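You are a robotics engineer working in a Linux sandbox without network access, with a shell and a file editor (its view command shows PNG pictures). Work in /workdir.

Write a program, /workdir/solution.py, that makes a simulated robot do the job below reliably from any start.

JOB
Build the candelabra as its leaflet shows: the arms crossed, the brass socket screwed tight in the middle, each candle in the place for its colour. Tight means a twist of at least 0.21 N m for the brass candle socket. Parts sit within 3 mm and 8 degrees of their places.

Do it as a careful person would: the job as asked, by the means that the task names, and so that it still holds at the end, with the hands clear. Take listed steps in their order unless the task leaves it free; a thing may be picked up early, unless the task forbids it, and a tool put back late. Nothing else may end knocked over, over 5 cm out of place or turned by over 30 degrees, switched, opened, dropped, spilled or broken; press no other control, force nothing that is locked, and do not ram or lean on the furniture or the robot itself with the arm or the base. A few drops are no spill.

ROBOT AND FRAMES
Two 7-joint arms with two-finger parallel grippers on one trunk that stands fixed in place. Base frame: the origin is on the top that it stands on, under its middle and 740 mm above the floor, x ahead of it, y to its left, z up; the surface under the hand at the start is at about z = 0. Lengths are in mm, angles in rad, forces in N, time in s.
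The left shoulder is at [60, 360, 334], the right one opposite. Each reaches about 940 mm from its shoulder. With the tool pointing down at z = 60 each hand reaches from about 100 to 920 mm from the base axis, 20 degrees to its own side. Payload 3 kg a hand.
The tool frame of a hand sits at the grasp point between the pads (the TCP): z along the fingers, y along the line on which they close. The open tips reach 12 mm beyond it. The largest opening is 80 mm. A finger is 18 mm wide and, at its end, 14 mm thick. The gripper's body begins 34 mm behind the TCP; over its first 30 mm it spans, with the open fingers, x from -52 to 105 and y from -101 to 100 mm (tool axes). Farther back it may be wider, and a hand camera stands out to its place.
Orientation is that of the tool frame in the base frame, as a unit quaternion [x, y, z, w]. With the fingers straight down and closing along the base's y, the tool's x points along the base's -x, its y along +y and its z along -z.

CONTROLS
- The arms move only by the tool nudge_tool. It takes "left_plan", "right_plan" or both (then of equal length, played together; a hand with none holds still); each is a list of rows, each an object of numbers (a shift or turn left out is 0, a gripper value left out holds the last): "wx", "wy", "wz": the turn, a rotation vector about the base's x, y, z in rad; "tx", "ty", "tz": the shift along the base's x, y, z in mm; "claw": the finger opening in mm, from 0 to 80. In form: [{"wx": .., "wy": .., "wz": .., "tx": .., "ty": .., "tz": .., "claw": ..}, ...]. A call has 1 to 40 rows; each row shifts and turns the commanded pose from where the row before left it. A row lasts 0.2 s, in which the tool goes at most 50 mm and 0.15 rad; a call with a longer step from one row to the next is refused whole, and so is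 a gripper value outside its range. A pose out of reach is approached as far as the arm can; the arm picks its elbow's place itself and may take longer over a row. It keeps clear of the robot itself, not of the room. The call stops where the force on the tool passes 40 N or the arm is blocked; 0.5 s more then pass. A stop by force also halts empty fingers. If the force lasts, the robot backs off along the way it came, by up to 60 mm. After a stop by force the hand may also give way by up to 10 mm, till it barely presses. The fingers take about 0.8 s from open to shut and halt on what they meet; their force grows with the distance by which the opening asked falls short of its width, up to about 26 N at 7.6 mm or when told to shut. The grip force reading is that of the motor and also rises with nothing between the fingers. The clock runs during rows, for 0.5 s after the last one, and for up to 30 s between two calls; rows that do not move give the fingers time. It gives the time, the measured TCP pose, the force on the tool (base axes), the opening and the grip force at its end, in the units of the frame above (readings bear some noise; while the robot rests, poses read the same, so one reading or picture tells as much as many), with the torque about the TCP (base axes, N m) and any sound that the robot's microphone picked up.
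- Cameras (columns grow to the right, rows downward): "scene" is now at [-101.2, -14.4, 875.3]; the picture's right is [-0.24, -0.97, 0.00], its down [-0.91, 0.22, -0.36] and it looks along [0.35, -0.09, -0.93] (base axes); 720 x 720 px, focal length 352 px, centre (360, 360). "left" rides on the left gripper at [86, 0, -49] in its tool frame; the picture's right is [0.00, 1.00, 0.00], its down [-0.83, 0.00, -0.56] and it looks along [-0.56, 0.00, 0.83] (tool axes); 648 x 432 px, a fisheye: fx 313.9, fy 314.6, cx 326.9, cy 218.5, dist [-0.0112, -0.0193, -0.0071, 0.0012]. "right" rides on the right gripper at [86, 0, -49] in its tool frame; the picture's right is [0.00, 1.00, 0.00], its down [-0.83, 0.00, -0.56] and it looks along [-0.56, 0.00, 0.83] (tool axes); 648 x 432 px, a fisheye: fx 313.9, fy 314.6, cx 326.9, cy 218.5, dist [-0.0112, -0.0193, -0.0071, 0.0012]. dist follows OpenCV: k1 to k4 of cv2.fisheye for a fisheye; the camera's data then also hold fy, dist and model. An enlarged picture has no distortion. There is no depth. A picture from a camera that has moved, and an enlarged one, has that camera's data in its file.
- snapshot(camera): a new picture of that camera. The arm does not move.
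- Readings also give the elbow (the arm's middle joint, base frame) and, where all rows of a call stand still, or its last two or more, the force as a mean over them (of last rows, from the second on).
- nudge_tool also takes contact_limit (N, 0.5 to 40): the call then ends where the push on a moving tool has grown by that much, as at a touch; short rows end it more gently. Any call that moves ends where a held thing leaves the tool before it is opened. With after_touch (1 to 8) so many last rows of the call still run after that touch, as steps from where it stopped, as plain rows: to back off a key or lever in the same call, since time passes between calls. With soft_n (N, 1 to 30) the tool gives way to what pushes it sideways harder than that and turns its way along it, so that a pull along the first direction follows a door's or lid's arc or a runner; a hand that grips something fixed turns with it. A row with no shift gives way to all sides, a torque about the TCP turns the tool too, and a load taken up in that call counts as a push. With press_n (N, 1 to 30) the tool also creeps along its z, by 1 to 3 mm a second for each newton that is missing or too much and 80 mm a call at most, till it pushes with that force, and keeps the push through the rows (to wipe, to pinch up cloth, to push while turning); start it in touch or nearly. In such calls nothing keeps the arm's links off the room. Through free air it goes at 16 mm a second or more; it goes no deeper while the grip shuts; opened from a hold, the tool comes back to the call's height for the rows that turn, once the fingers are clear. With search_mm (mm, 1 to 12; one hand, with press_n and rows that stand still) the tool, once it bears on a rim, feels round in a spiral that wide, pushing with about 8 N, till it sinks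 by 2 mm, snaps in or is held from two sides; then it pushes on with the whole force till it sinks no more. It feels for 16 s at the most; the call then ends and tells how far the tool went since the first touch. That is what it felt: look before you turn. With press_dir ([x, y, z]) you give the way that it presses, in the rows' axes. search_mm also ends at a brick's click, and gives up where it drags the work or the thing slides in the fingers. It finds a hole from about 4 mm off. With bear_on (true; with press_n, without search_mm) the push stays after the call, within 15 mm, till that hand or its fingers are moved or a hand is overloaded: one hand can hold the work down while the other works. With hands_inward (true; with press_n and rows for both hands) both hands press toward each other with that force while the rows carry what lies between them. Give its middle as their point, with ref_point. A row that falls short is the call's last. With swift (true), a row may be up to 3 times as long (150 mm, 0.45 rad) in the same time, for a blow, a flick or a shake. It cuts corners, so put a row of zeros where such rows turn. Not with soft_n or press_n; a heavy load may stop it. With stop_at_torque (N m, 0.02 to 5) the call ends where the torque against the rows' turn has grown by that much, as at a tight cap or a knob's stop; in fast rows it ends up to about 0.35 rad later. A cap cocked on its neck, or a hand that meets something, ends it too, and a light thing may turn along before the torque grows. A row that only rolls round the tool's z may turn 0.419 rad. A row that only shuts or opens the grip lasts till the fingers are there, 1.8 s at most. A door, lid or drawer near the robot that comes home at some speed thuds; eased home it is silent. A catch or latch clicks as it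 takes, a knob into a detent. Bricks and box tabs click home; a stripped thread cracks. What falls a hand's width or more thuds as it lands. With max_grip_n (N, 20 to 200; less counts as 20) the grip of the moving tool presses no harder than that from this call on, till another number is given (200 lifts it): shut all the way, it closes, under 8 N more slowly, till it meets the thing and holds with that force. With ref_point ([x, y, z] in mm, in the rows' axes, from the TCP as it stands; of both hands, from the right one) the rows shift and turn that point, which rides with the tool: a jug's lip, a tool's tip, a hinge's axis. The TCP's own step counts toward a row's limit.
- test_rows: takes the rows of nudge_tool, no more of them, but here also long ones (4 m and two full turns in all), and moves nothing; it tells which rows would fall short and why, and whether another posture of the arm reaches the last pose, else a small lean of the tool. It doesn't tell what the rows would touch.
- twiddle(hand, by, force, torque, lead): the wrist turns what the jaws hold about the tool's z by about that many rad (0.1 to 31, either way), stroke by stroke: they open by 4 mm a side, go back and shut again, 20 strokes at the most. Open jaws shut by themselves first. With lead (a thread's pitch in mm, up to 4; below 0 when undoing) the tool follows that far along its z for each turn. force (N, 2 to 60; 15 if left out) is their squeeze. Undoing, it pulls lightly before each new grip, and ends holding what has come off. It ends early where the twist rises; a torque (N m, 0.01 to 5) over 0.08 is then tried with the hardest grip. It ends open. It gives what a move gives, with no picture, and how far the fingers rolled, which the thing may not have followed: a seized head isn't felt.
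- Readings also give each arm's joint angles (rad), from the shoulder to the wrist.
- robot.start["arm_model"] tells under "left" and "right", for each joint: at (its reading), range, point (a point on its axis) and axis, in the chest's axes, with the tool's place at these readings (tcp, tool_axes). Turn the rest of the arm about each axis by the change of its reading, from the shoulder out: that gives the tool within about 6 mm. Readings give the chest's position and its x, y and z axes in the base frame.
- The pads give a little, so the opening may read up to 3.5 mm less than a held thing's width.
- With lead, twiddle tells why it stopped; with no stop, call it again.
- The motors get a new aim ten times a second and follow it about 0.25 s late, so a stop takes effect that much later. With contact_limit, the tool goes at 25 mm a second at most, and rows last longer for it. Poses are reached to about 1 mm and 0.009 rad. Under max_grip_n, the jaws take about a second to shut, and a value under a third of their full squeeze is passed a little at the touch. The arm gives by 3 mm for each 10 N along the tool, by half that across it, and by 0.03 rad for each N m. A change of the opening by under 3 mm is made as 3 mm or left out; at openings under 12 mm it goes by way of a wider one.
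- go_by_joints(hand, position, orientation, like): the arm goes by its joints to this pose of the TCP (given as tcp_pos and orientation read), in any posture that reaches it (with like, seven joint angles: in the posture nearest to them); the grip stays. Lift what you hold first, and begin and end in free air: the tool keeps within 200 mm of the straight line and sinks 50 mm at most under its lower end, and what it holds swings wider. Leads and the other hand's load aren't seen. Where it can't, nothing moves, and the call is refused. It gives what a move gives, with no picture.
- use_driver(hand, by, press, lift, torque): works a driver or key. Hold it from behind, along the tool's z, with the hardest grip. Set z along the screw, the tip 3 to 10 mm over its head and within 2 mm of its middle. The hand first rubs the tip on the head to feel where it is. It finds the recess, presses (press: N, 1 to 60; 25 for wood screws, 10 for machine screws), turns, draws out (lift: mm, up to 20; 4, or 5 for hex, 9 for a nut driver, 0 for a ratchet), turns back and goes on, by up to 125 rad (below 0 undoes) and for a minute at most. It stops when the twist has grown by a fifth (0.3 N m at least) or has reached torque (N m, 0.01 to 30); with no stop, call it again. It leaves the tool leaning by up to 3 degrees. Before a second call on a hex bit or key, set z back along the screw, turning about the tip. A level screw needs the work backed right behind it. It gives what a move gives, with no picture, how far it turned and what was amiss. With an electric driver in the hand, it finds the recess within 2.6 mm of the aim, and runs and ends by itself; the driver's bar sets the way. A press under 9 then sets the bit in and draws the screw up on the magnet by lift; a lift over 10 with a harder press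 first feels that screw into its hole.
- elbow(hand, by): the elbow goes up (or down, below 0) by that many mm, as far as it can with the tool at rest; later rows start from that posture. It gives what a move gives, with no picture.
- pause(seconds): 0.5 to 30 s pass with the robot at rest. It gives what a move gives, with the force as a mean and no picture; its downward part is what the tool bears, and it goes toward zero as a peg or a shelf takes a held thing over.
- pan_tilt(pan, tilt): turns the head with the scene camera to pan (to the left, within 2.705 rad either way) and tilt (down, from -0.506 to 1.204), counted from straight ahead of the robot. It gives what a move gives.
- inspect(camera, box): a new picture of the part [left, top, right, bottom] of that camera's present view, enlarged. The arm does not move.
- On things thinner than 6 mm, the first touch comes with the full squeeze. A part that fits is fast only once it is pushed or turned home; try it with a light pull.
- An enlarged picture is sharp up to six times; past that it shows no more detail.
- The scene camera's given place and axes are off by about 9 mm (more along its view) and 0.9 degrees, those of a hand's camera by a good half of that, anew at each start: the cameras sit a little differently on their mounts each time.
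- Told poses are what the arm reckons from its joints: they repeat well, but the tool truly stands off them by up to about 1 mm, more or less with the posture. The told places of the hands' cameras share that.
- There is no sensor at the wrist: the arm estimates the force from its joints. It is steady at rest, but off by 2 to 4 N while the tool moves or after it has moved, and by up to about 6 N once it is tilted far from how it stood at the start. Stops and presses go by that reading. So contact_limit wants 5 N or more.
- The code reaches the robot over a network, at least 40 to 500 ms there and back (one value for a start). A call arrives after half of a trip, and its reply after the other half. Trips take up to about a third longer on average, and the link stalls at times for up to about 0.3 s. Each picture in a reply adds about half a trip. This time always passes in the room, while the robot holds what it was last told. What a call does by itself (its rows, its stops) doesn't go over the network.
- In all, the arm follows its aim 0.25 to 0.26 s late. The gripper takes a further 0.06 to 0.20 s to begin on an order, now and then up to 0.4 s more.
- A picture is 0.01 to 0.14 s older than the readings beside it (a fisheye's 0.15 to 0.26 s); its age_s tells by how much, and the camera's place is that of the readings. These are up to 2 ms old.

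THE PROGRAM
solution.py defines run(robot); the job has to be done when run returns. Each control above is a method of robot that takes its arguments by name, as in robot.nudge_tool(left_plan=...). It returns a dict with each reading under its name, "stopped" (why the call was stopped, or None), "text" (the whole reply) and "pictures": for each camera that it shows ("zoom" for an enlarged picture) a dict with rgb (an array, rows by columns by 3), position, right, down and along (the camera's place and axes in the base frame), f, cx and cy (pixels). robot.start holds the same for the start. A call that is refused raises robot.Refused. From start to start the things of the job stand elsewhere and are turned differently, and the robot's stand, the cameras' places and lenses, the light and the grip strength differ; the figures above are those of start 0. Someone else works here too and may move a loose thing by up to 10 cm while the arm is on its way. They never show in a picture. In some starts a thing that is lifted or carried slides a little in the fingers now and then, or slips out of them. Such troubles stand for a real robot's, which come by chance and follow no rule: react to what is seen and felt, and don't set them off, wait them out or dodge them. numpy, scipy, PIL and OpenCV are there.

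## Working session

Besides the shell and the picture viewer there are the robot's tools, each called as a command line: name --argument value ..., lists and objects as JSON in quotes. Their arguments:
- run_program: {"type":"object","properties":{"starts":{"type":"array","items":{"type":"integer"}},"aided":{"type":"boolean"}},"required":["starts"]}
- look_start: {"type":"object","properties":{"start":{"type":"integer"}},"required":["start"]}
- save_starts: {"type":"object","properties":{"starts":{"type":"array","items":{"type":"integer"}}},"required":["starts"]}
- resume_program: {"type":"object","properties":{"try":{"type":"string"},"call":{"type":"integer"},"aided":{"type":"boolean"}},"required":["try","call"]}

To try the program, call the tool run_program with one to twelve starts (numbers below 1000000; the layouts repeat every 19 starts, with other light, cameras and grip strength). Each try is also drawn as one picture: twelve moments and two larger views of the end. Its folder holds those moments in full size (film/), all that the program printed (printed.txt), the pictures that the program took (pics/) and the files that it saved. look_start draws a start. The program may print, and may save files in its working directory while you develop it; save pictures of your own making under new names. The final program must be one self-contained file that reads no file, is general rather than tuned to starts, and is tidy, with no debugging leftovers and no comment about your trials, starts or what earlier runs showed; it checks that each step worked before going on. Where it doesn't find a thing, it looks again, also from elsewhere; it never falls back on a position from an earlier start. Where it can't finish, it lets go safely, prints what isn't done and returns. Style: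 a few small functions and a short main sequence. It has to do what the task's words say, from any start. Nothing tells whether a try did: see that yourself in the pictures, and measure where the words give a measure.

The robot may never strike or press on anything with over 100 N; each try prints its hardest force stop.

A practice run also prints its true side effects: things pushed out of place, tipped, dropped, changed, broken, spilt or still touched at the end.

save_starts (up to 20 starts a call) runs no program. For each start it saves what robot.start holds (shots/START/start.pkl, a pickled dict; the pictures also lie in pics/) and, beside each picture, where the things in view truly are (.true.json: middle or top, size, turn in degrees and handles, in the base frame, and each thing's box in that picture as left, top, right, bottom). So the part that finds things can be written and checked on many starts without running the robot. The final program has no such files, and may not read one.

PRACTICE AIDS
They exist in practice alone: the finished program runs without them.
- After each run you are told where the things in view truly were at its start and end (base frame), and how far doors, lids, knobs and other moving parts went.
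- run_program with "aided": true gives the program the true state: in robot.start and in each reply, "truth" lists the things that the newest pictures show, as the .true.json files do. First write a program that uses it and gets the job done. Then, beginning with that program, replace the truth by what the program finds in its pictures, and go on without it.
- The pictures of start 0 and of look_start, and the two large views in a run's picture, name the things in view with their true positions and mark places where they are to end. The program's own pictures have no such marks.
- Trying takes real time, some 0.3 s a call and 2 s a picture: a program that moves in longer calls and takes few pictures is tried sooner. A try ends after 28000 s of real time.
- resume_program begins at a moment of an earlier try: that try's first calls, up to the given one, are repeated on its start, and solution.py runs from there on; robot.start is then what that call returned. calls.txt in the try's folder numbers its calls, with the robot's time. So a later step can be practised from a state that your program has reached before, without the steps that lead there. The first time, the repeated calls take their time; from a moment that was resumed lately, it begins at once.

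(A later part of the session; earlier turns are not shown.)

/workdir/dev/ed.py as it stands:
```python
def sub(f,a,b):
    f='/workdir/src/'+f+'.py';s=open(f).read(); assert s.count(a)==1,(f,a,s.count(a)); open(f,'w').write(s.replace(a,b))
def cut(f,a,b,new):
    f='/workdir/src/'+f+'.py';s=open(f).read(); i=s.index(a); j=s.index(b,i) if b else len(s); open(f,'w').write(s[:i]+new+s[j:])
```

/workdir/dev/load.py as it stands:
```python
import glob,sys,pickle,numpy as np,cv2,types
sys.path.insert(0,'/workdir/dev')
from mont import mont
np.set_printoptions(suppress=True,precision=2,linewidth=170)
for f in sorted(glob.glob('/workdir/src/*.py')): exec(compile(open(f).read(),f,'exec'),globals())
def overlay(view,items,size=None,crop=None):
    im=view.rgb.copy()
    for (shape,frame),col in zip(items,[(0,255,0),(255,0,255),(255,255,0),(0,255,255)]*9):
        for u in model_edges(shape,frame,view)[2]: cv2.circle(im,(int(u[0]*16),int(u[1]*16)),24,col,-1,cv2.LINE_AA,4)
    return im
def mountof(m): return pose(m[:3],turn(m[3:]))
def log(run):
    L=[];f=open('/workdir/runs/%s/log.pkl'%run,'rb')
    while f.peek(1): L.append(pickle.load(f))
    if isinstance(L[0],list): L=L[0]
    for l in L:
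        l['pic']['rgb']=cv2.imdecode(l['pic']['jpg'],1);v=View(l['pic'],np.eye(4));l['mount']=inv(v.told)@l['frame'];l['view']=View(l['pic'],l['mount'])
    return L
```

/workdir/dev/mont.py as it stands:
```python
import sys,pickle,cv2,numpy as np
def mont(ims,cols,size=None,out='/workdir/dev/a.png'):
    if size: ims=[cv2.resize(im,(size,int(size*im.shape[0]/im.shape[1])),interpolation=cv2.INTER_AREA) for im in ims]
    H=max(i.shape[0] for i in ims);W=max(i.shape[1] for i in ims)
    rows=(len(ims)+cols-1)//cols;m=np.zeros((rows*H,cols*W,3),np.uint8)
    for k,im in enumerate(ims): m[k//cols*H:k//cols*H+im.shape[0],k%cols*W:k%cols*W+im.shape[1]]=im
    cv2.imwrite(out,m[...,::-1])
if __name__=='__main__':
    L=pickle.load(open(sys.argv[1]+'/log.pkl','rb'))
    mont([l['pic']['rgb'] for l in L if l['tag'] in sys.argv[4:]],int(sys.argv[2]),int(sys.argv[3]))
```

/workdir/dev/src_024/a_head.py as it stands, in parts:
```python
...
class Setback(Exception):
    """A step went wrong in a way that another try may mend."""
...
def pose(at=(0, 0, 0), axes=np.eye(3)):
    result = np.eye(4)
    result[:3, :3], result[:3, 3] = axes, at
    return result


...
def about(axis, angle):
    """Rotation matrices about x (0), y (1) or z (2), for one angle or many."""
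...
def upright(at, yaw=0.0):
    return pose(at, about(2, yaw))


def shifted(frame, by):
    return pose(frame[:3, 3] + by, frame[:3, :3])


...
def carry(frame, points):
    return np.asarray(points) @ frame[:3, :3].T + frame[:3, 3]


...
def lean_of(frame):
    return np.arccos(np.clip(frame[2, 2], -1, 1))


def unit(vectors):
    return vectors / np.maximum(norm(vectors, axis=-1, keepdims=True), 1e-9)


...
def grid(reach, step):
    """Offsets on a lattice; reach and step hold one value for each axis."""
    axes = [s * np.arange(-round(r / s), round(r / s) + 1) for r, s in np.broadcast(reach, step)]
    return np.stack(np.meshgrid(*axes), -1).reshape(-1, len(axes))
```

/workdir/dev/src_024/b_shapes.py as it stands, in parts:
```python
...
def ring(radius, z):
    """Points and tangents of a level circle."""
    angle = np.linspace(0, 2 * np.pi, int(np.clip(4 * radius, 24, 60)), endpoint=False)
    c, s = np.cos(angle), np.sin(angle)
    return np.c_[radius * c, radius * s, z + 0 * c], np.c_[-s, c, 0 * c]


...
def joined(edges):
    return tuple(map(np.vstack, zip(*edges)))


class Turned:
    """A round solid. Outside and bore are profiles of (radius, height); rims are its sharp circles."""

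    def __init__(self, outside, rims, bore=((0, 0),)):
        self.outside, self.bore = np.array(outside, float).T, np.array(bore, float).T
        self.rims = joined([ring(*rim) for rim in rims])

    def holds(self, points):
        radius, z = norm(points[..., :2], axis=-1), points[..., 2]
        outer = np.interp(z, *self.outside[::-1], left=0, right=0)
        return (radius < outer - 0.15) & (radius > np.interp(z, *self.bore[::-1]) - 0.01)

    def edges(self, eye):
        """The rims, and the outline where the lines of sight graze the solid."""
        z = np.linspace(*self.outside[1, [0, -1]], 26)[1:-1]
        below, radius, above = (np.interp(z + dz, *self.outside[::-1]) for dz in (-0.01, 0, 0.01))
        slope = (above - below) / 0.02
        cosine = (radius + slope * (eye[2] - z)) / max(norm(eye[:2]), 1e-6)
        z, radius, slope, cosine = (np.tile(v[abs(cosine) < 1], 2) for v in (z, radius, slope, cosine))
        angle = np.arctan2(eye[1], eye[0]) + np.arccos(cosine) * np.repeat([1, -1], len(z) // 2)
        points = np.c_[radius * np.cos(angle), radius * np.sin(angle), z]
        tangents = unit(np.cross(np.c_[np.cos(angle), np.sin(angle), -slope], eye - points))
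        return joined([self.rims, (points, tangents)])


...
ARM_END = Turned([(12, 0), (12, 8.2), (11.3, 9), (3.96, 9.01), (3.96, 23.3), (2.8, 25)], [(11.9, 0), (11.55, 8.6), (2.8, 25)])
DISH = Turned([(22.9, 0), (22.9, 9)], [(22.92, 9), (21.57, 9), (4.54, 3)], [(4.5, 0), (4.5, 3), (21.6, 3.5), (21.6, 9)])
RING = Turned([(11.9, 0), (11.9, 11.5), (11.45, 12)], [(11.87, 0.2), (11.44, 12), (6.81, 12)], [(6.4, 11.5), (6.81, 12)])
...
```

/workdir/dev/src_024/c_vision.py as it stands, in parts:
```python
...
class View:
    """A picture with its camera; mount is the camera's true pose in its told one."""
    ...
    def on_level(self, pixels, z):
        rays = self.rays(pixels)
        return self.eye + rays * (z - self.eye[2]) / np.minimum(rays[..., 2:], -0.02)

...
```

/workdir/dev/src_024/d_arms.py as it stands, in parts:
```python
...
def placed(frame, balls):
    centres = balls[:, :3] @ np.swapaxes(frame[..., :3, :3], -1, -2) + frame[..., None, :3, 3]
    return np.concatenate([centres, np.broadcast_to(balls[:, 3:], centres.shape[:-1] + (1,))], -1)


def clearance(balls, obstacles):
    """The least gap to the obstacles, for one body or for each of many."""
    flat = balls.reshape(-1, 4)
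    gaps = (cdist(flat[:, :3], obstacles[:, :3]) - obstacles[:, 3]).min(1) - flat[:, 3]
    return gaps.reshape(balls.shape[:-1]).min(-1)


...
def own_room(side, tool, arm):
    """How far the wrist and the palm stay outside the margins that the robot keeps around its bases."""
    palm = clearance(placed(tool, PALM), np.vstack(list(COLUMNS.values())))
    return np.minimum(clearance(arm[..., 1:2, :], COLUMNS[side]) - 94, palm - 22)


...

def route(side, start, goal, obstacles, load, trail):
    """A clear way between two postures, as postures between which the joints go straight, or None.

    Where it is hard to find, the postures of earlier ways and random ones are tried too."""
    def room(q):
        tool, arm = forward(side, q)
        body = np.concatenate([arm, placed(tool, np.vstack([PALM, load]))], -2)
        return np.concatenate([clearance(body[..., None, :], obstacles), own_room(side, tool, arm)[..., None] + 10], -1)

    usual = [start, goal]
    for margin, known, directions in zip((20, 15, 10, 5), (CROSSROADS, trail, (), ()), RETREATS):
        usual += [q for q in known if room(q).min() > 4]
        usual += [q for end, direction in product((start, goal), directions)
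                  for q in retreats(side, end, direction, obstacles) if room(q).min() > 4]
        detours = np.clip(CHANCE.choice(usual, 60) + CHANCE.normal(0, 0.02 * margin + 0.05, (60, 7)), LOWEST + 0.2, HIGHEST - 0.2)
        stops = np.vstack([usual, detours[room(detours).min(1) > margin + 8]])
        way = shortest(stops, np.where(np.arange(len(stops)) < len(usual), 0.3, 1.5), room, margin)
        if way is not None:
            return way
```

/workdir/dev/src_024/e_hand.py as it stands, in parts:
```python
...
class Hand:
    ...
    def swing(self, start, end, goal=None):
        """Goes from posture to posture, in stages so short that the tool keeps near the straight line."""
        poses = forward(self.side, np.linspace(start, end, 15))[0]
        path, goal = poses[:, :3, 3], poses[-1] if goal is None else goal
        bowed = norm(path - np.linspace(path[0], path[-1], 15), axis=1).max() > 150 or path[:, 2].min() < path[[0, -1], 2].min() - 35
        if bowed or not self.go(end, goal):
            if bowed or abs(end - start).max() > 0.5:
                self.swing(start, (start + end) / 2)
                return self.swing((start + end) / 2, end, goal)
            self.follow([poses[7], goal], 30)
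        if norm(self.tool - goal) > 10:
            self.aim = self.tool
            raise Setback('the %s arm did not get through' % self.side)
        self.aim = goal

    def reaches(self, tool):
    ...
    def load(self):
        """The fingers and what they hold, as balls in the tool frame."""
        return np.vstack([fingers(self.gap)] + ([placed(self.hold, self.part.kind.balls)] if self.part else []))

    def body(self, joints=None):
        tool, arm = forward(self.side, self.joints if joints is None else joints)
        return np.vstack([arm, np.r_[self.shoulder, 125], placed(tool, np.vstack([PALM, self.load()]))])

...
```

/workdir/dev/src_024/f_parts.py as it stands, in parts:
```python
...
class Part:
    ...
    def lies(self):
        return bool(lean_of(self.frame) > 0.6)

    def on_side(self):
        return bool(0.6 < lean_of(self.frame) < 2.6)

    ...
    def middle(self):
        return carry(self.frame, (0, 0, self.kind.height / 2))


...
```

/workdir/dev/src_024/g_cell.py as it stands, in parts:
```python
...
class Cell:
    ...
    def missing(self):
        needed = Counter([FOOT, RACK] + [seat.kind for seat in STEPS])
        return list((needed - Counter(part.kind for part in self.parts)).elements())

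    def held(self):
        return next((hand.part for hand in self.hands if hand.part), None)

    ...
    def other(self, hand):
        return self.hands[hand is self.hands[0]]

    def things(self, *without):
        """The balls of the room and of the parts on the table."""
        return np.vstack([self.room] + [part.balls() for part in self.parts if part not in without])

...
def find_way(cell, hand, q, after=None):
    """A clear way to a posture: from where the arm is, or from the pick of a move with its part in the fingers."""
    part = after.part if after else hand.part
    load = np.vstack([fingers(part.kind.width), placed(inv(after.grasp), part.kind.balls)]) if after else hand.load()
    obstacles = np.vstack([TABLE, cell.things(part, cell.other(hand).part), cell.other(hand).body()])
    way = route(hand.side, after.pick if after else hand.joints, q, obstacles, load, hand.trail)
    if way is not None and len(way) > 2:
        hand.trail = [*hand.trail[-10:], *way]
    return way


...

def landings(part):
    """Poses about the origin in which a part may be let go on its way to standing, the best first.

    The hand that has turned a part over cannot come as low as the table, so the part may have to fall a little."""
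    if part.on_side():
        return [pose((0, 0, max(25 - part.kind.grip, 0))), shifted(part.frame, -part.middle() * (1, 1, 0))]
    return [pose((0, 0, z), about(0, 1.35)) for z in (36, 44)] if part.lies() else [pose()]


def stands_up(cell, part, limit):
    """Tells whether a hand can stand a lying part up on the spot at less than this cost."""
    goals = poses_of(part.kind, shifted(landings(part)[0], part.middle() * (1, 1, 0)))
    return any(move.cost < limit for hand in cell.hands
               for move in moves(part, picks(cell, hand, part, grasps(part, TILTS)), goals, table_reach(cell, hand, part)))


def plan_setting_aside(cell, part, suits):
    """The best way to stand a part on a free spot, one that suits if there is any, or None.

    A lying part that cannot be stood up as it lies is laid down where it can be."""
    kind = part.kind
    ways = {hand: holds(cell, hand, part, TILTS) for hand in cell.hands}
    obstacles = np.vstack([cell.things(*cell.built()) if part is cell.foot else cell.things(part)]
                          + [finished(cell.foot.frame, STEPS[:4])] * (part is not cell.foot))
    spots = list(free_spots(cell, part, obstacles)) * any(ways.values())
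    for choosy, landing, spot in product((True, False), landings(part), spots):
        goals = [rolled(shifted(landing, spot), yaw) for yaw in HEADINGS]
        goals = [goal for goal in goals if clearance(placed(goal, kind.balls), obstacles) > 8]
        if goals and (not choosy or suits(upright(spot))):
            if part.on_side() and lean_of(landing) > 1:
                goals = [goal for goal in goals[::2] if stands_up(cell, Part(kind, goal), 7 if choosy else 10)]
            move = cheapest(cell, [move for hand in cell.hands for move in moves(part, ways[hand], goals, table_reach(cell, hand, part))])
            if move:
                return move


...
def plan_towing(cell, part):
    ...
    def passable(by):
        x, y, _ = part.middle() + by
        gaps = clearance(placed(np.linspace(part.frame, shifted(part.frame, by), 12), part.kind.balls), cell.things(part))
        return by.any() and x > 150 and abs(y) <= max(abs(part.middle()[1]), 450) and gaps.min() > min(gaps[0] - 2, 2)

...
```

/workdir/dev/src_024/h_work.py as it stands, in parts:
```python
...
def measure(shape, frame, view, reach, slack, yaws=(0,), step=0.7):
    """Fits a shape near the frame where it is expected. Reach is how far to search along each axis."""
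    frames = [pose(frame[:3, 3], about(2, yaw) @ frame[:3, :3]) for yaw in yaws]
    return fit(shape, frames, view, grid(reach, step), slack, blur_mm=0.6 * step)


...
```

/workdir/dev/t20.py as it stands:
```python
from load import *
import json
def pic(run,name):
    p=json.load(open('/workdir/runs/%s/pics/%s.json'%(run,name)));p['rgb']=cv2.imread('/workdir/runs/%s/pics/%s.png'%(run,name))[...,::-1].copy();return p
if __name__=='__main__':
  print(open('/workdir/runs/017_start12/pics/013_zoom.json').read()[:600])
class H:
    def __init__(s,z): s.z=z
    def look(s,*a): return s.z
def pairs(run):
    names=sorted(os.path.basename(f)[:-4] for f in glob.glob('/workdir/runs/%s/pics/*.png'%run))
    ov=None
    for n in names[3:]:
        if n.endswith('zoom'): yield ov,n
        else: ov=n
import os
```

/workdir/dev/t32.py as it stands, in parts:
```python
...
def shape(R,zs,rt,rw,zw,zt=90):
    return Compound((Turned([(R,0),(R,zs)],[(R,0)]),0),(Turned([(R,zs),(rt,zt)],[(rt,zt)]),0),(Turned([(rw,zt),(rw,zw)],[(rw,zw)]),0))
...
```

View /workdir/dev/a.png

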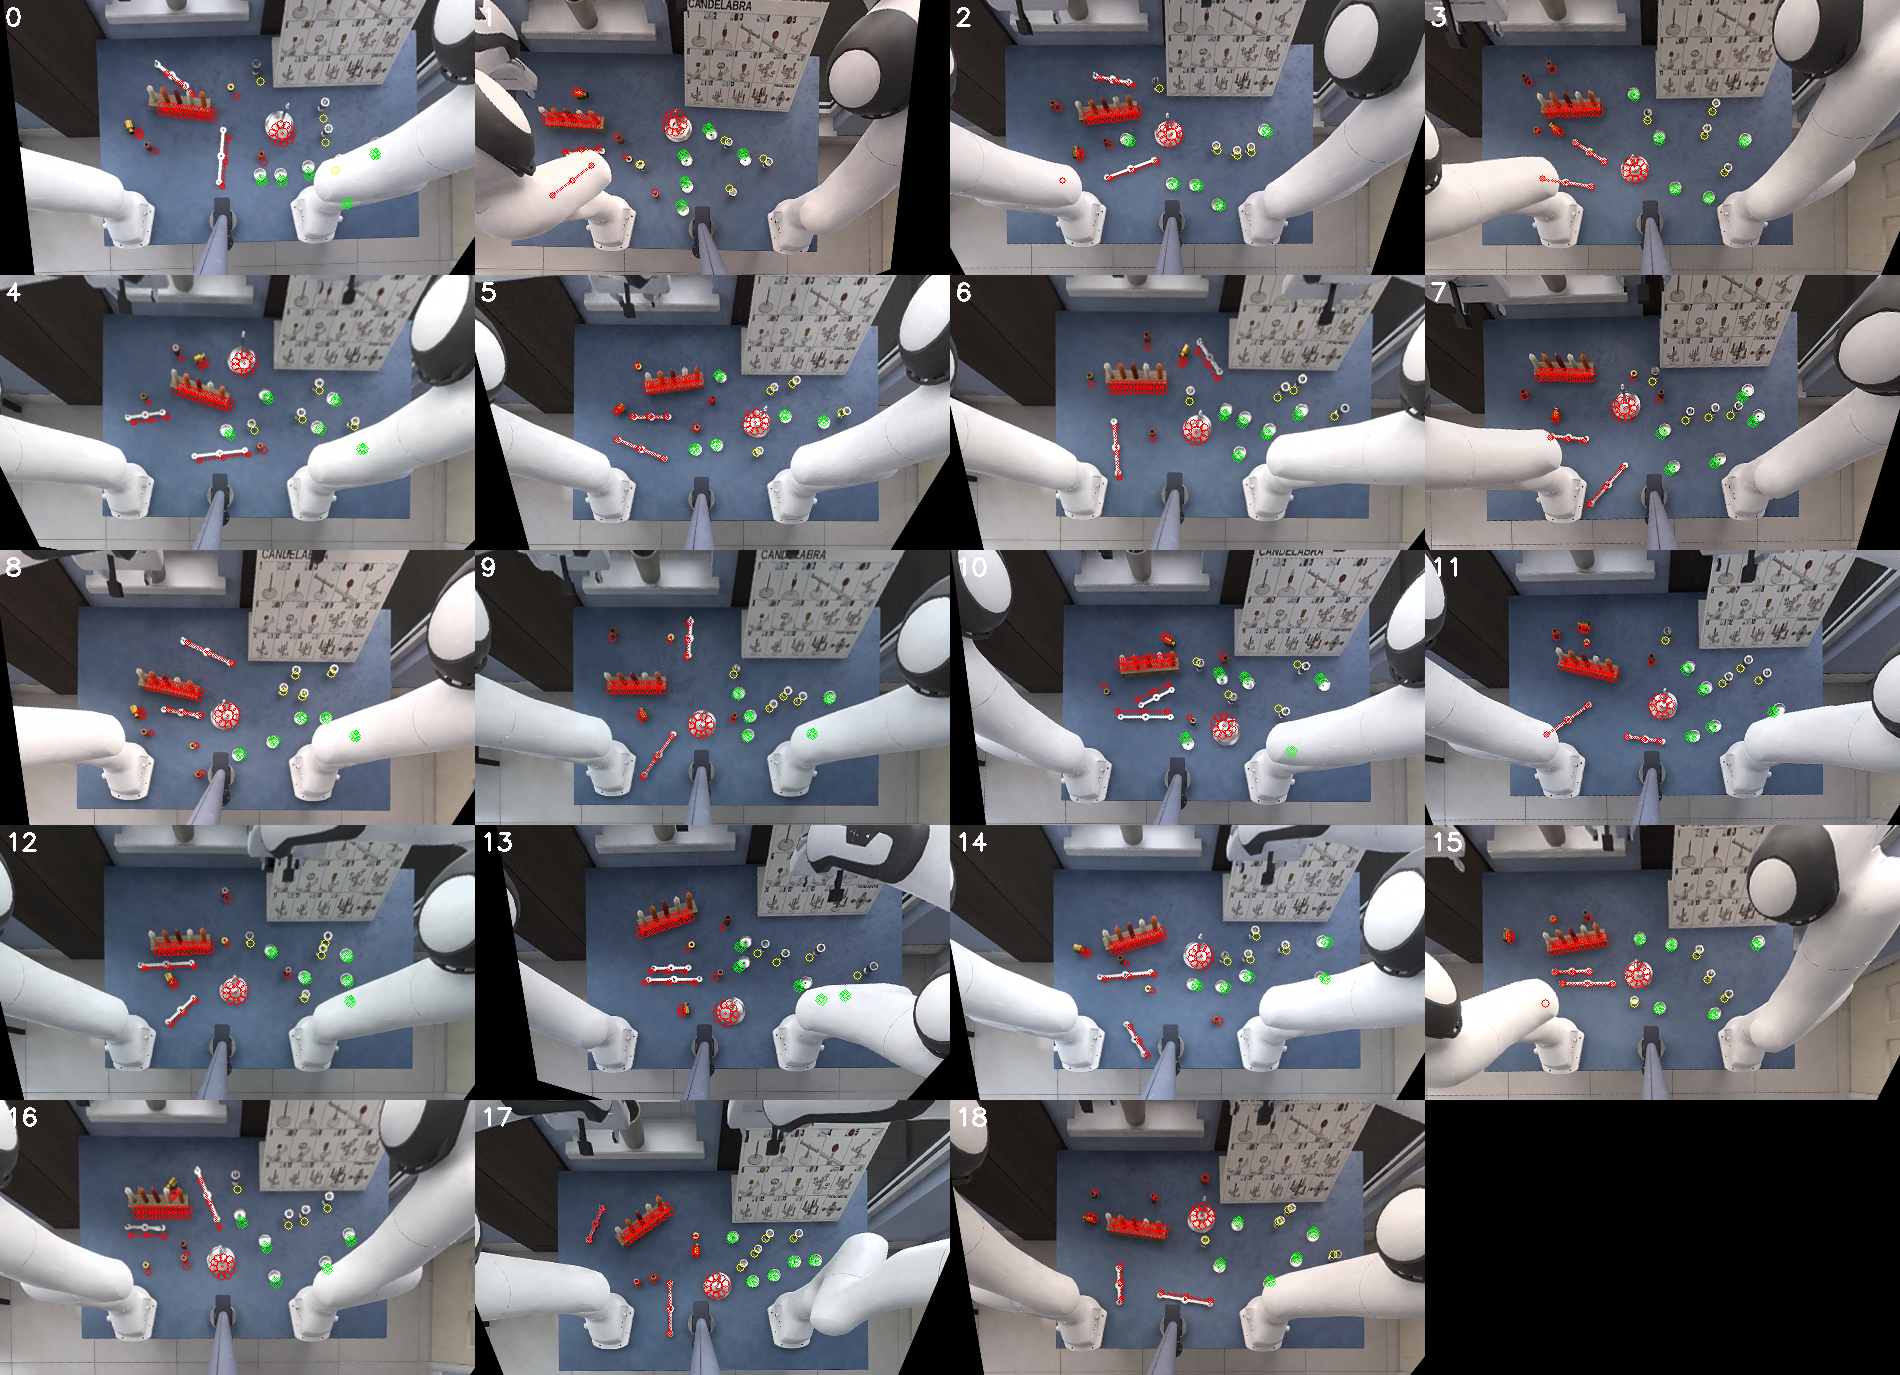

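```bash
cd /workdir/dev; cat > e9.py <<'E'
from ed import *
# floor
sub('d_arms','def route(side, start, goal, obstacles, load, trail):\n    """A clear way between two postures, as','def route(side, start, goal, obstacles, floor, load, trail):\n    """A clear way over the floor between two postures, as')
sub('d_arms','''        return np.concatenate([clearance(body[..., None, :], obstacles), own_room(side, tool, arm)[..., None] + 10], -1)''',
'''        return np.concatenate([clearance(body[..., None, :], obstacles), body[..., 2] - body[..., 3] - floor,
                               own_room(side, tool, arm)[..., None] + 10], -1)''')
sub('g_cell','''    obstacles = np.vstack([TABLE, cell.things(part, cell.other(hand).part), cell.other(hand).body()])
    way = route(hand.side, after.pick if after else hand.joints, q, obstacles, load, hand.trail)''',
'''    obstacles = np.vstack([cell.things(part, cell.other(hand).part), cell.other(hand).body()])
    way = route(hand.side, after.pick if after else hand.joints, q, obstacles, cell.floor(), load, hand.trail)''')
sub('g_cell','''    def held(self):''','''    def floor(self):
        """The height over which the hands are clear of the things that have not been found."""
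        return max((kind.height + 15 for kind in self.missing()), default=0)

    def held(self):''')
# swing
sub('e_hand','''        if norm(self.tool - goal) > 10:
            self.aim = self.tool
            raise Setback('the %s arm did not get through' % self.side)
        self.aim = goal
''','''        self.aim = goal if norm(self.tool - goal) < 5 else self.tool
        if norm(self.tool - goal) > 10:
            raise Setback('the %s arm did not get through' % self.side)
''')
# tow limits
sub('g_cell','''        x, y, _ = part.middle() + by
        gaps = clearance(placed(np.linspace(part.frame, shifted(part.frame, by), 12), part.kind.balls), cell.things(part))
        return by.any() and x > 150 and abs(y) <= max(abs(part.middle()[1]), 450) and gaps.min() > min(gaps[0] - 2, 2)''',
'''        way = placed(np.linspace(part.frame, shifted(part.frame, by), 12), part.kind.balls)
        gaps, aside = clearance(way, cell.things(part)), abs(way[..., 1]).max(1)
        return by.any() and (part.middle() + by)[0] > 150 and aside[-1] < max(aside[0] + 1, 410) and gaps.min() > min(gaps[0] - 2, 2)''')
# inverted parts may be carried as they are
cut('g_cell','def landings(part):','def stands_up','''def landings(part):
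    """Poses about the origin in which a part may be let go on its way to standing, the best first; the last is as it is.

    The hand that has turned a part over cannot come as low as the table, so the part may have to fall a little."""
    if not part.lies():
        return [pose()]
    turned = [pose((0, 0, max(25 - part.kind.grip, 0)))] if part.on_side() else [pose((0, 0, z), about(0, 1.35)) for z in (36, 44)]
    return turned + [shifted(part.frame, -part.middle() * (1, 1, 0))]


''')
sub('g_cell','''            if part.on_side() and lean_of(landing) > 1:''','''            if part.lies() and lean_of(landing) == lean_of(part.frame):''')
# the pan's underside
sub('a_head','''    """A round solid. Outside and bore are profiles of (radius, height); rims are its sharp circles."""

    def __init__(self, outside, rims, bore=((0, 0),)):
        self.outside, self.bore = np.array(outside, float).T, np.array(bore, float).T
        self.rims = joined([ring(*rim) for rim in rims])
''','') if 0 else None
sub('b_shapes','''    """A round solid. Outside and bore are profiles of (radius, height); rims are its sharp circles."""

    def __init__(self, outside, rims, bore=((0, 0),)):
        self.outside, self.bore = np.array(outside, float).T, np.array(bore, float).T
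        self.rims = joined([ring(*rim) for rim in rims])
''','''    """A round solid. Outside and bore are profiles of (radius, height); rims are its sharp circles, seen from above or below."""

    def __init__(self, outside, rims, bore=((0, 0),), rims_below=None):
        self.outside, self.bore = np.array(outside, float).T, np.array(bore, float).T
        self.rims = joined([ring(*rim) for rim in rims])
        self.rims_below = joined([ring(*rim) for rim in rims_below]) if rims_below else self.rims
''')
sub('b_shapes','return joined([self.rims, (points, tangents)])','return joined([self.rims if eye[2] > 0 else self.rims_below, (points, tangents)])')
sub('b_shapes','[(4.5, 0), (4.5, 3), (21.6, 3.5), (21.6, 9)])','[(4.5, 0), (4.5, 3), (21.6, 3.5), (21.6, 9)],\n              [(22.9, 0), (4.54, 0)])')
E
python e9.py; cat > t51.py <<'E'
from load import *
L=[l for l in log('024_start120') if l['tag']=='locate' and l['name']=='PAN']
ims=[]
for l in L:
    v=l['view'];v.cover=l['cover'];g=l['guess'];out=[]
    for f in (upright(g[:3,3]*(1,1,0)),pose((*g[:2,3],9),about(0,np.pi))):
        out.append(measure(DISH,f,v,(13,13,0),(3,3,2,0,0,0)))
    print(v.picture if 0 else l['pic']['n'],*['%s %.2f'%(T[:3,3],s) for T,s in out])
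    if l['pic']['n'] in(653,705): ims.append(overlay(v,[(DISH,out[1][0])]))
mont(ims,2,600)
E
python t51.py
```

```text
133 [ 173.64 -251.12    0.37] 0.82 [ 173.65 -251.08    9.4 ] 0.65
153 [ 338.5  -490.66    0.77] 0.81 [ 338.45 -490.67    9.87] 0.62
349 [470.5  -79.5    0.03] 0.75 [470.44 -79.44   9.13] 0.60
410 [ 403.  -248.1   -0. ] 0.00 [ 403.  -248.1    9. ] 0.00
452 [ 309.04 -269.57    0.25] 0.80 [ 309.05 -269.52    9.31] 0.65
605 [ 462.84 -197.56    0.48] 0.79 [ 462.78 -197.5     9.6 ] 0.59
629 [ 339.67 -195.63    0.08] 0.84 [ 339.7  -195.67    9.14] 0.65
653 [396.36 -89.37  -0.26] 0.30 [394.91 -91.84   6.03] 0.52
705 [396.14 -89.75  -1.24] 0.30 [396.18 -89.7    7.22] 0.40
```

```bash
cd /workdir/dev; cat >> t51.py <<'E'
for l in L:
    if l['pic']['n'] in(653,705):
        v=l['view'];v.cover=l['cover']
        for r,z in((22.9,0),(22.5,0),(22.2,0),(4.54,0)):
            sh=Turned([(.1,0),(.1,1)],[(r,z)])
            T,s=measure(sh,pose((396.2,-90.5,9),about(0,np.pi)),v,(3,3,0),(3,3,3 if r>5 else 0.01,0,0,0));print(r,T[:3,3],round(s,2),v.eye)
E
python t51.py | tail -8
```

```text
22.9 [394.92 -91.89   5.97] 0.42 [443.35 -23.61 111.8 ]
22.5 [395.75 -90.72   7.79] 0.43 [443.35 -23.61 111.8 ]
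22.2 [396.38 -89.85   9.14] 0.43 [443.35 -23.61 111.8 ]
4.54 [392.77 -87.42   9.  ] 0.4 [443.35 -23.61 111.8 ]
22.9 [396.93 -89.11   5.81] 0.44 [ 349.45 -159.88  111.53]
22.5 [396.12 -90.33   7.62] 0.45 [ 349.45 -159.88  111.53]
22.2 [395.5  -91.24   8.98] 0.45 [ 349.45 -159.88  111.53]
4.54 [399.42 -93.43   9.  ] 0.37 [ 349.45 -159.88  111.53]
```

View /workdir/dev/a.png

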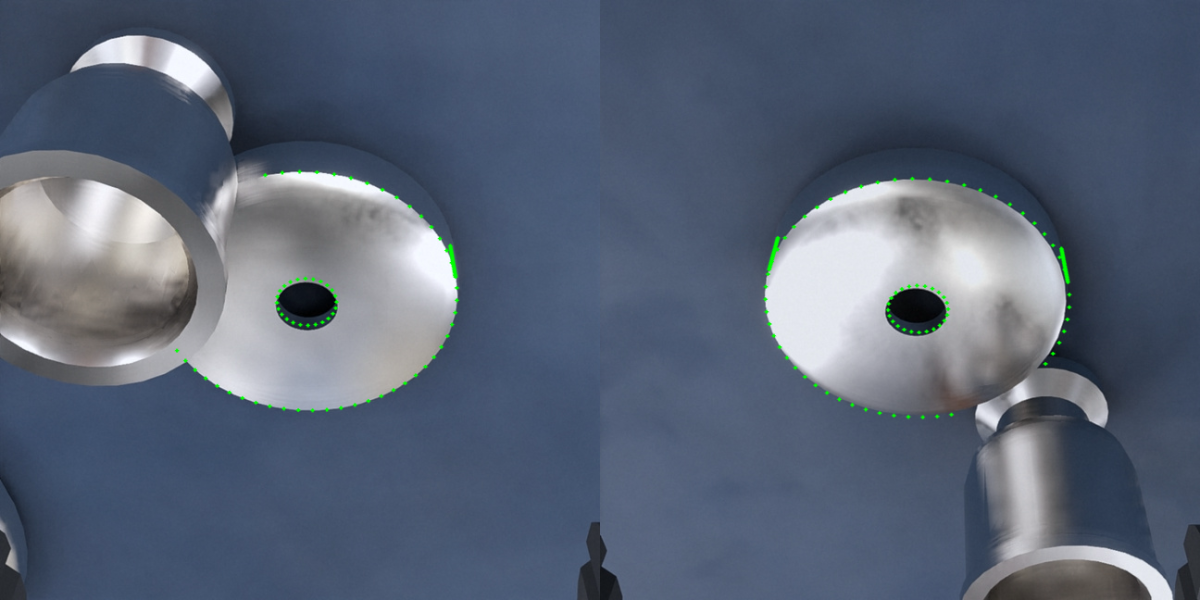

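```bash
cd /workdir/dev; cat > t51.py <<'E'
from load import *
L=[l for l in log('024_start120') if l['tag']=='locate' and l['name']=='PAN']
for r,z in((22.4,1),(22.3,0.7),(22.5,1.3),(22.3,1.3),(22.6,1.6)):
  D=Turned([(12,0),(r,z),(22.9,z+.8),(22.9,9)],[(22.92, 9), (21.57, 9), (4.54, 3)], [(4.5, 0), (4.5, 3), (21.6, 3.5), (21.6, 9)],[(r,z),(4.54,0)])
  print(r,z)
  for l in L:
    if l['pic']['n'] not in(133,349,653,705): continue
    v=l['view'];v.cover=l['cover'];g=l['guess'];out=[]
    for f in (upright(g[:3,3]*(1,1,0)),pose((*g[:2,3],9),about(0,np.pi))):
        out.append(measure(D,f,v,(13,13,0),(3,3,.5,0,0,0)))
    print('  ',l['pic']['n'],*['%s %.2f'%(T[:3,3],s) for T,s in out])
E
python t51.py
```

```text
22.4 1
   133 [ 173.64 -251.12    0.36] 0.82 [ 173.54 -251.36    9.36] 0.35
   349 [470.51 -79.51   0.02] 0.76 [470.59 -79.54   8.98] 0.30
   653 [395.93 -90.53   0.06] 0.26 [395.94 -90.5    9.16] 0.85
   705 [397.12 -88.86   0.41] 0.27 [395.9  -90.62   9.09] 0.72
22.3 0.7
   133 [ 173.63 -251.14    0.36] 0.81 [ 173.46 -252.39    9.62] 0.29
   349 [470.5  -79.5    0.03] 0.76 [471.15 -80.2    9.48] 0.31
   653 [395.93 -90.53   0.06] 0.26 [396.04 -90.34   9.19] 0.71
   705 [396.93 -89.11  -0.36] 0.23 [395.78 -90.86   9.14] 0.60
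22.5 1.3
   133 [ 173.64 -251.11    0.37] 0.82 [ 172.47 -252.86    9.44] 0.32
   349 [470.5  -79.5    0.03] 0.77 [470.75 -79.67   9.02] 0.33
   653 [395.93 -90.53   0.06] 0.25 [395.82 -90.69   9.1 ] 0.73
   705 [396.93 -89.11  -0.35] 0.23 [396.   -90.44   9.02] 0.61
22.3 1.3
   133 [ 173.64 -251.12    0.37] 0.81 [ 171.52 -254.21    8.43] 0.30
   349 [470.51 -79.5    0.02] 0.77 [470.58 -79.52   9.25] 0.28
   653 [395.93 -90.53   0.06] 0.26 [396.03 -90.37   9.6 ] 0.65
   705 [396.93 -89.11  -0.35] 0.23 [395.82 -90.83   9.54] 0.65
22.6 1.6
   133 [ 173.64 -251.11    0.37] 0.82 [ 173.43 -253.57    9.34] 0.33
   349 [470.51 -79.5    0.02] 0.78 [470.9  -79.82   9.08] 0.33
   653 [395.93 -90.52   0.06] 0.25 [395.59 -90.99   8.96] 0.55
   705 [397.13 -88.85   0.4 ] 0.26 [396.23 -90.1    8.87] 0.47
```

```bash
cd /workdir/dev; python - <<'E'
from ed import *
cut('b_shapes','DISH = ','RING = ','''DISH = Turned([(12, 0), (22.4, 1), (22.9, 1.8), (22.9, 9)], [(22.92, 9), (21.57, 9), (4.54, 3)],
              [(4.5, 0), (4.5, 3), (21.6, 3.5), (21.6, 9)], [(22.4, 1), (4.54, 0)])
''')
E
cat > t52.py <<'E'
from t20 import *
run='024_start120'
st=pickle.load(open(sorted(glob.glob('/workdir/runs/%s/ck/*.pkl'%run))[-1],'rb'))
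fs=sorted(glob.glob('/workdir/runs/%s/pics/*.json'%run),key=lambda f:int(os.path.basename(f).split('_')[0]))
side=None;k=0
for f in fs[3:]:
    n=os.path.basename(f)[:-5]
    if not n.endswith('zoom'): side=n.split('_')[1];continue
    p=json.load(open(f))
    if p['position'][2]<350 or side is None: continue
    p=pic(run,n);v=View(p,st['hands'][side=='left']['mount']);at=v.on_level(v.centre,9)
    for name,c in(('inv',(396,-90.6)),('up',(263,-366)),('up',(173,-252))):
        if norm(at[:2]-c)<14 and (name=='up' or int(n.split('_')[0])>400):
            out=[fit(DISH,[fr],v,grid((13,13,0),13/11),(3,3,4,0,0,.1),blur_mm=13/15) for fr in(upright((*c,0)),pose((*c,9),about(0,np.pi)))]
            print(n,name,'steep %.2f'%unit(v.eye-at)[2],*['%s %.2f'%(T[:3,3].round(1),s) for T,s in out])
E
python t52.py
```

```text
(no output)
```

```bash
cd /workdir/dev; ls ../runs/024_start120/pics/ | grep json | sort -n | tr '\n' ' ' | sed 's/.json//g' | cut -c1-900; echo; cat ../runs/024_start120/pics/014_zoom.json | head -c 600; echo; head -20 ../runs/024_start120/calls.txt | cut -c1-120
```

```text
000_left 000_right 000_scene 011_right 015_right 016_zoom 017_zoom 018_zoom 019_zoom 020_zoom 021_zoom 022_zoom 023_zoom 025_zoom 026_zoom 027_zoom 028_zoom 037_zoom 042_zoom 047_zoom 052_zoom 057_zoom 062_zoom 071_zoom 076_zoom 081_zoom 086_zoom 091_zoom 096_zoom 099_right 104_zoom 108_right 109_zoom 110_zoom 111_zoom 112_zoom 114_zoom 115_zoom 116_zoom 117_zoom 119_zoom 120_zoom 121_zoom 126_right 127_zoom 128_zoom 129_zoom 134_right 135_zoom 136_zoom 145_left 146_zoom 147_zoom 148_zoom 150_zoom 151_zoom 161_zoom 184_zoom 205_zoom 231_zoom 251_zoom 258_zoom 260_zoom 261_zoom 267_zoom 287_zoom 301_zoom 302_zoom 304_zoom 305_zoom 310_zoom 319_zoom 326_zoom 328_zoom 329_zoom 335_zoom 343_zoom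 351_zoom 352_zoom 354_zoom 355_zoom 361_zoom 369_zoom 377_zoom 379_zoom 380_zoom 386_zoom 394_zoom 405_zoom 409_zoom 410_zoom 413_left 414_zoom 418_left 422_left 423_zoom 424_zoom 431_right 432_zoom 


1 1.5 s nudge_tool
2 3.0 s nudge_tool
3 4.6 s go_by_joints
4 7.9 s go_by_joints
5 11.1 s go_by_joints
6 11.4 s test_rows
7 13.1 s go_by_joints
8 14.5 s pause
9 14.8 s snapshot
10 17.8 s go_by_joints
11 19.2 s pause
12 19.5 s snapshot
13 20.1 s inspect
14 20.7 s inspect
15 21.2 s inspect
16 21.8 s inspect
17 22.4 s inspect
18 23.2 s inspect
19 23.7 s inspect
20 24.2 s inspectcat: ../runs/024_start120/pics/014_zoom.json: No such file or directory
```

```bash
cd /workdir/dev; cat > t52.py <<'E'
from t20 import *
run='024_start120'
st=pickle.load(open(sorted(glob.glob('/workdir/runs/%s/ck/*.pkl'%run))[-1],'rb'))
fs=sorted(glob.glob('/workdir/runs/%s/pics/*.json'%run),key=lambda f:int(os.path.basename(f).split('_')[0]))
side=None;k=0;ims=[]
for f in fs[3:]:
    n=os.path.basename(f)[:-5]
    if not n.endswith('zoom'): side=n.split('_')[1];continue
    p=json.load(open(f))
    if p['position'][2]<350 or side is None or int(n.split('_')[0])<100: continue
    p=pic(run,n);v=View(p,st['hands'][side=='left']['mount']);at=v.on_level(np.array(v.rgb.shape[1::-1])/2,9)
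    for name,c in(('inv',(396,-90.6)),('up',(263,-366)),('up',(173,-252)),('up',(339,-491)),('up',(309,-270)),('up',(339,-196))):
        if norm(at[:2]-c)<24 and (name=='up' or int(n.split('_')[0])>400):
            out=[fit(DISH,[fr],v,grid((13,13,0),13/11),(3,3,4,0,0,.1),blur_mm=13/15) for fr in(upright((*c,0)),pose((*c,9),about(0,np.pi)))]
            print(n,name,'steep %.2f'%unit(v.eye-at)[2],*['%s %.2f'%(T[:3,3].round(1),s) for T,s in out]);ims.append(v.rgb)
if ims: mont(ims,4,300)
E
python t52.py
```

```text
109_zoom up steep 0.95 [ 174.2 -251.7    1.8] 0.84 [ 173.9 -251.7    8.1] 0.46
110_zoom up steep 0.95 [ 262.9 -366.4    1.7] 0.80 [ 262.9 -366.6    8.1] 0.47
112_zoom up steep 1.00 [ 309.  -270.4    1.7] 0.84 [ 309.1 -270.4    4.3] 0.53
116_zoom up steep 0.99 [ 339.5 -196.4    1.9] 0.77 [ 339.5 -196.3    6.2] 0.50
432_zoom inv steep 0.92 [397.9 -88.3  -1.8] 0.29 [395.6 -91.8  10.9] 0.54
447_zoom inv steep 0.88 [396.1 -87.9  -7.6] 0.44 [396.1 -92.5  11.2] 0.57
741_zoom inv steep 0.92 [397.7 -88.4  -1.8] 0.29 [395.5 -91.9  10.8] 0.53
754_zoom inv steep 0.89 [396.  -87.7  -7.8] 0.42 [396.  -92.5  11.3] 0.54
795_zoom inv steep 0.98 [397.8 -90.5  -0.4] 0.27 [395.9 -91.3  11. ] 0.58
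808_zoom up steep 0.95 [ 262.7 -366.4    1.9] 0.80 [ 262.6 -366.5    8.6] 0.46
823_zoom inv steep 0.80 [398.  -90.4  -3.1] 0.22 [395.3 -92.2  10.9] 0.39
869_zoom inv steep 0.77 [396.6 -87.3  -1.8] 0.22 [394.4 -89.5  10.7] 0.38
910_zoom inv steep 0.87 [396.3 -95.6  -8.7] 0.36 [395.  -92.9   6.6] 0.47
939_zoom inv steep 0.98 [396.  -90.7   1.7] 0.24 [395.8 -91.2  10.8] 0.53
952_zoom inv steep 0.92 [398.  -88.2  -1.3] 0.27 [395.7 -91.8  11.3] 0.54
968_zoom up steep 0.94 [ 263.6 -367.     1.8] 0.79 [ 263.3 -367.1    8.6] 0.45
1017_zoom inv steep 0.98 [397.7 -90.1  -8.6] 0.48 [395.8 -90.9  10.7] 0.57
1030_zoom inv steep 0.91 [398.  -88.2  -2.6] 0.30 [395.6 -92.1  10.7] 0.53
1043_zoom inv steep 0.88 [396.3 -86.8  -2.1] 0.28 [396.2 -92.   10.8] 0.56
```

```bash
cd /workdir/dev; cat > t53.py <<'E'
from t20 import *
import load,collections
R=collections.defaultdict(list)
for run in sys.argv[1:]:
    cks=[pickle.load(open(f,'rb')) for f in sorted(glob.glob('/workdir/runs/%s/ck/*.pkl'%run),key=lambda p:int(p.split('/')[-1][:-4]))]
    st=next(s for s in cks if s['tag']=='surveyed')
    fs=sorted(glob.glob('/workdir/runs/%s/pics/*.json'%run),key=lambda f:int(os.path.basename(f).split('_')[0]));side=None
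    for f in fs[3:]:
        n=os.path.basename(f)[:-5]
        if not n.endswith('zoom'): side=n.split('_')[1];continue
        if json.load(open(f))['position'][2]<350 or side is None or not 90<int(n.split('_')[0])<st['n']+10: continue
        v=View(pic(run,n),st['hands'][side=='left']['mount']);at=v.on_level(np.array(v.rgb.shape[1::-1])/2,15)
        for name,T,_ in st['parts']:
            if name in('PAN','SILVER_SOCKET','BRASS_SOCKET','COLLAR','ROUND_BEAD') and norm(at[:2]-carry(T,(0,0,10))[:2])<15:
                c=carry(T,(0,0,10))[:2]
                sc=[fit(k.shape,[fr],v,grid((13,13,0),13/11),(3,3,4,0,0,.1),blur_mm=13/15)[1] for k in(PAN,SILVER_SOCKET) for fr in(upright((*c,0)),pose((*c,k.height),about(0,np.pi)))]
                R[name].append(sc)
for k,v in R.items(): v=np.array(v);print(k,len(v),'min',v.min(0),'mean',v.mean(0),'max',v.max(0),'worst',(v[:,1]-v[:,0]).max().round(2),(v[:,[1,3]].max(1)-v[:,2]).max().round(2))
E
OMP_NUM_THREADS=1 python t53.py $(cd ../runs; ls -d 024_* 023_*)
```

```text
BRASS_SOCKET 3 min [0.09 0.06 0.07 0.09] mean [0.12 0.14 0.1  0.11] max [0.15 0.19 0.12 0.13] worst 0.05 0.11
ROUND_BEAD 6 min [0.11 0.13 0.09 0.11] mean [0.14 0.16 0.14 0.12] max [0.16 0.19 0.19 0.18] worst 0.07 0.06
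COLLAR 10 min [0.12 0.1  0.07 0.06] mean [0.12 0.14 0.11 0.09] max [0.13 0.17 0.14 0.1 ] worst 0.05 0.1
PAN 52 min [0.25 0.22 0.09 0.08] mean [0.7  0.45 0.13 0.12] max [0.84 0.58 0.19 0.15] worst 0.26 0.48
SILVER_SOCKET 31 min [0.04 0.04 0.58 0.12] mean [0.13 0.16 0.73 0.17] max [0.15 0.2  0.87 0.25] worst 0.13 -0.37
```

```bash
cd /workdir/dev; sed -i 's/R\[name\].append(sc)/R[name].append(sc)\n                if name=="PAN" and sc[0]<.62: print(run,n,c,"steep %.2f"%unit(v.eye-at)[2],np.array(sc));IM.append(v.rgb)/; s/^R=/IM=[];R=/' t53.py; echo 'mont(IM[:12],6,300)' >> t53.py; OMP_NUM_THREADS=1 python t53.py $(cd ../runs; ls -d 024_* 023_*) | grep zoom
```

```text
023_start109 106_zoom [ 287.71 -295.9 ] steep 0.99 [0.25 0.5  0.13 0.13]
023_start113 114_zoom [ 243.96 -184.67] steep 0.98 [0.29 0.49 0.1  0.15]
023_start96 142_zoom [384.84 -32.71] steep 0.87 [0.61 0.36 0.13 0.08]
023_start96 152_zoom [77.22 73.94] steep 0.80 [0.55 0.39 0.13 0.1 ]
024_start120 112_zoom [ 309.08 -270.5 ] steep 1.00 [0.34 0.53 0.1  0.14]
024_start126 111_zoom [ 387.64 -189.26] steep 0.96 [0.55 0.43 0.11 0.11]
024_start128 106_zoom [ 290.14 -298.12] steep 0.99 [0.29 0.54 0.11 0.13]
024_start128 107_zoom [ 248.09 -202.04] steep 0.98 [0.3  0.56 0.12 0.15]
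024_start128 120_zoom [ 430.01 -610.57] steep 0.86 [0.61 0.22 0.12 0.08]
```

View /workdir/dev/a.png

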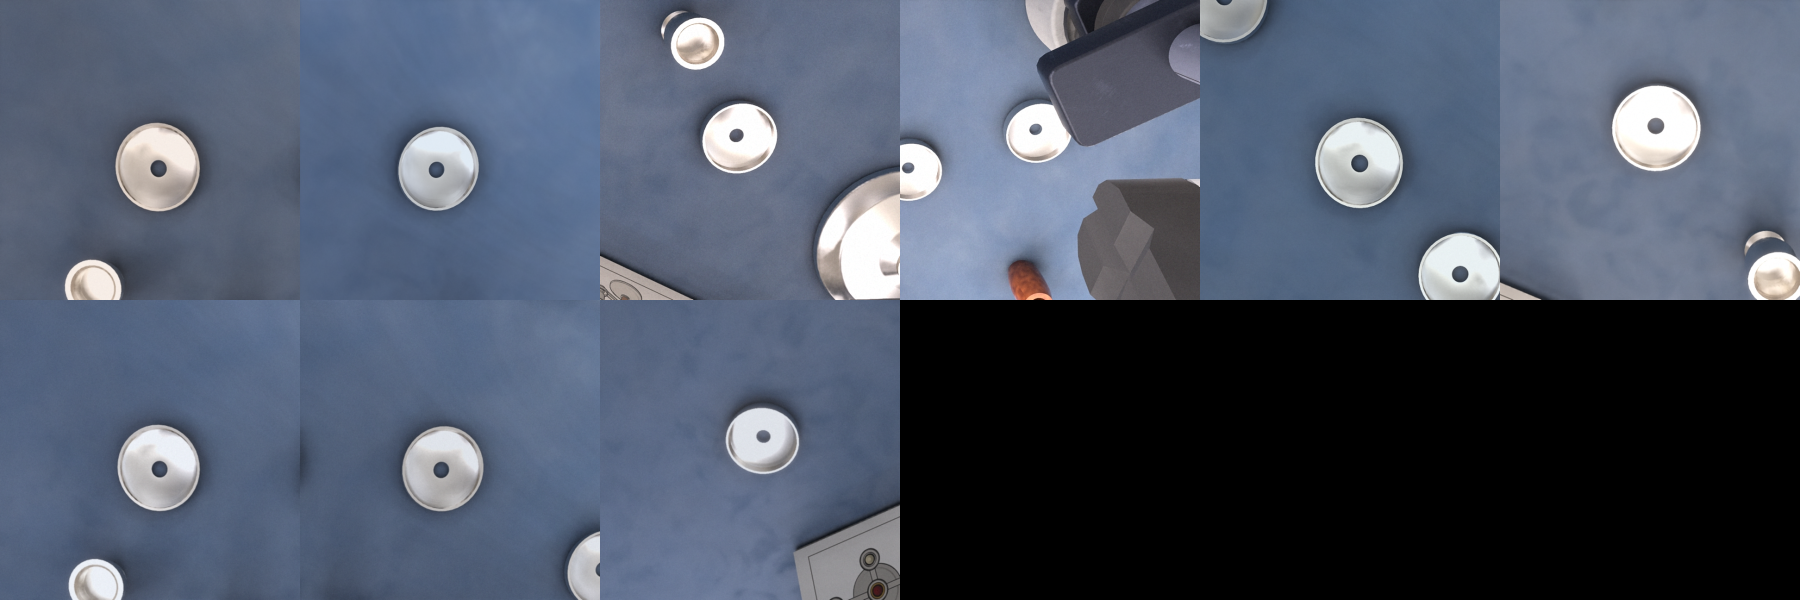

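```bash
cd /workdir/dev; sed -i 's/grid((13,13,0),13\/11),(3,3,4,0,0,.1),blur_mm=13\/15/grid((13,13,0),.6),(3,3,4,0,0,.1),blur_mm=.44/' t53.py t52.py; OMP_NUM_THREADS=1 python t53.py $(cd ../runs; ls -d 024_* 023_*); python t52.py | grep inv
```

```text
023_start96 142_zoom [384.84 -32.71] steep 0.87 [0.61 0.37 0.14 0.11]
023_start96 152_zoom [77.22 73.94] steep 0.80 [0.55 0.38 0.13 0.11]
024_start126 111_zoom [ 387.64 -189.26] steep 0.96 [0.55 0.43 0.11 0.11]
024_start128 120_zoom [ 430.01 -610.57] steep 0.86 [0.61 0.42 0.11 0.09]
BRASS_SOCKET 3 min [0.07 0.07 0.08 0.1 ] mean [0.1  0.13 0.1  0.11] max [0.12 0.17 0.11 0.12] worst 0.05 0.09
ROUND_BEAD 6 min [0.13 0.14 0.09 0.1 ] mean [0.15 0.17 0.14 0.12] max [0.18 0.2  0.22 0.17] worst 0.06 0.08
COLLAR 10 min [0.1  0.12 0.09 0.07] mean [0.12 0.15 0.12 0.1 ] max [0.14 0.18 0.14 0.12] worst 0.07 0.07
PAN 52 min [0.55 0.35 0.09 0.08] mean [0.74 0.46 0.13 0.13] max [0.84 0.58 0.2  0.17] worst -0.12 0.46
SILVER_SOCKET 31 min [0.06 0.06 0.58 0.16] mean [0.13 0.17 0.73 0.21] max [0.15 0.21 0.87 0.27] worst 0.15 -0.37
432_zoom inv steep 0.92 [397.9 -88.3  -1.8] 0.29 [395.6 -91.8  10.8] 0.53
447_zoom inv steep 0.88 [396.1 -87.8  -7.7] 0.45 [396.1 -92.5  11.2] 0.57
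741_zoom inv steep 0.92 [397.7 -88.4  -8.6] 0.43 [395.5 -91.9  10.8] 0.53
754_zoom inv steep 0.89 [396.  -87.7  -7.8] 0.42 [396.  -92.4  11.2] 0.54
795_zoom inv steep 0.98 [397.7 -90.5  -1.5] 0.34 [395.9 -91.3  10.9] 0.57
823_zoom inv steep 0.80 [397.8 -90.5  -2.9] 0.22 [395.2 -92.2  10.9] 0.38
869_zoom inv steep 0.77 [395.4 -90.9  -2.2] 0.21 [394.4 -89.6  10.7] 0.38
910_zoom inv steep 0.87 [396.3 -95.5  -8.6] 0.36 [395.  -92.9   6.6] 0.47
939_zoom inv steep 0.98 [397.5 -90.4  -1.2] 0.36 [395.7 -91.3  10.8] 0.54
952_zoom inv steep 0.92 [397.9 -88.3  -8. ] 0.44 [395.7 -91.8  11.3] 0.54
1017_zoom inv steep 0.98 [397.6 -90.2  -2.7] 0.35 [395.8 -90.9  10.7] 0.57
1030_zoom inv steep 0.91 [397.8 -88.6  -8.8] 0.44 [395.6 -92.1  10.6] 0.53
1043_zoom inv steep 0.88 [396.2 -87.3  -8.1] 0.46 [396.2 -92.   10.9] 0.56
```

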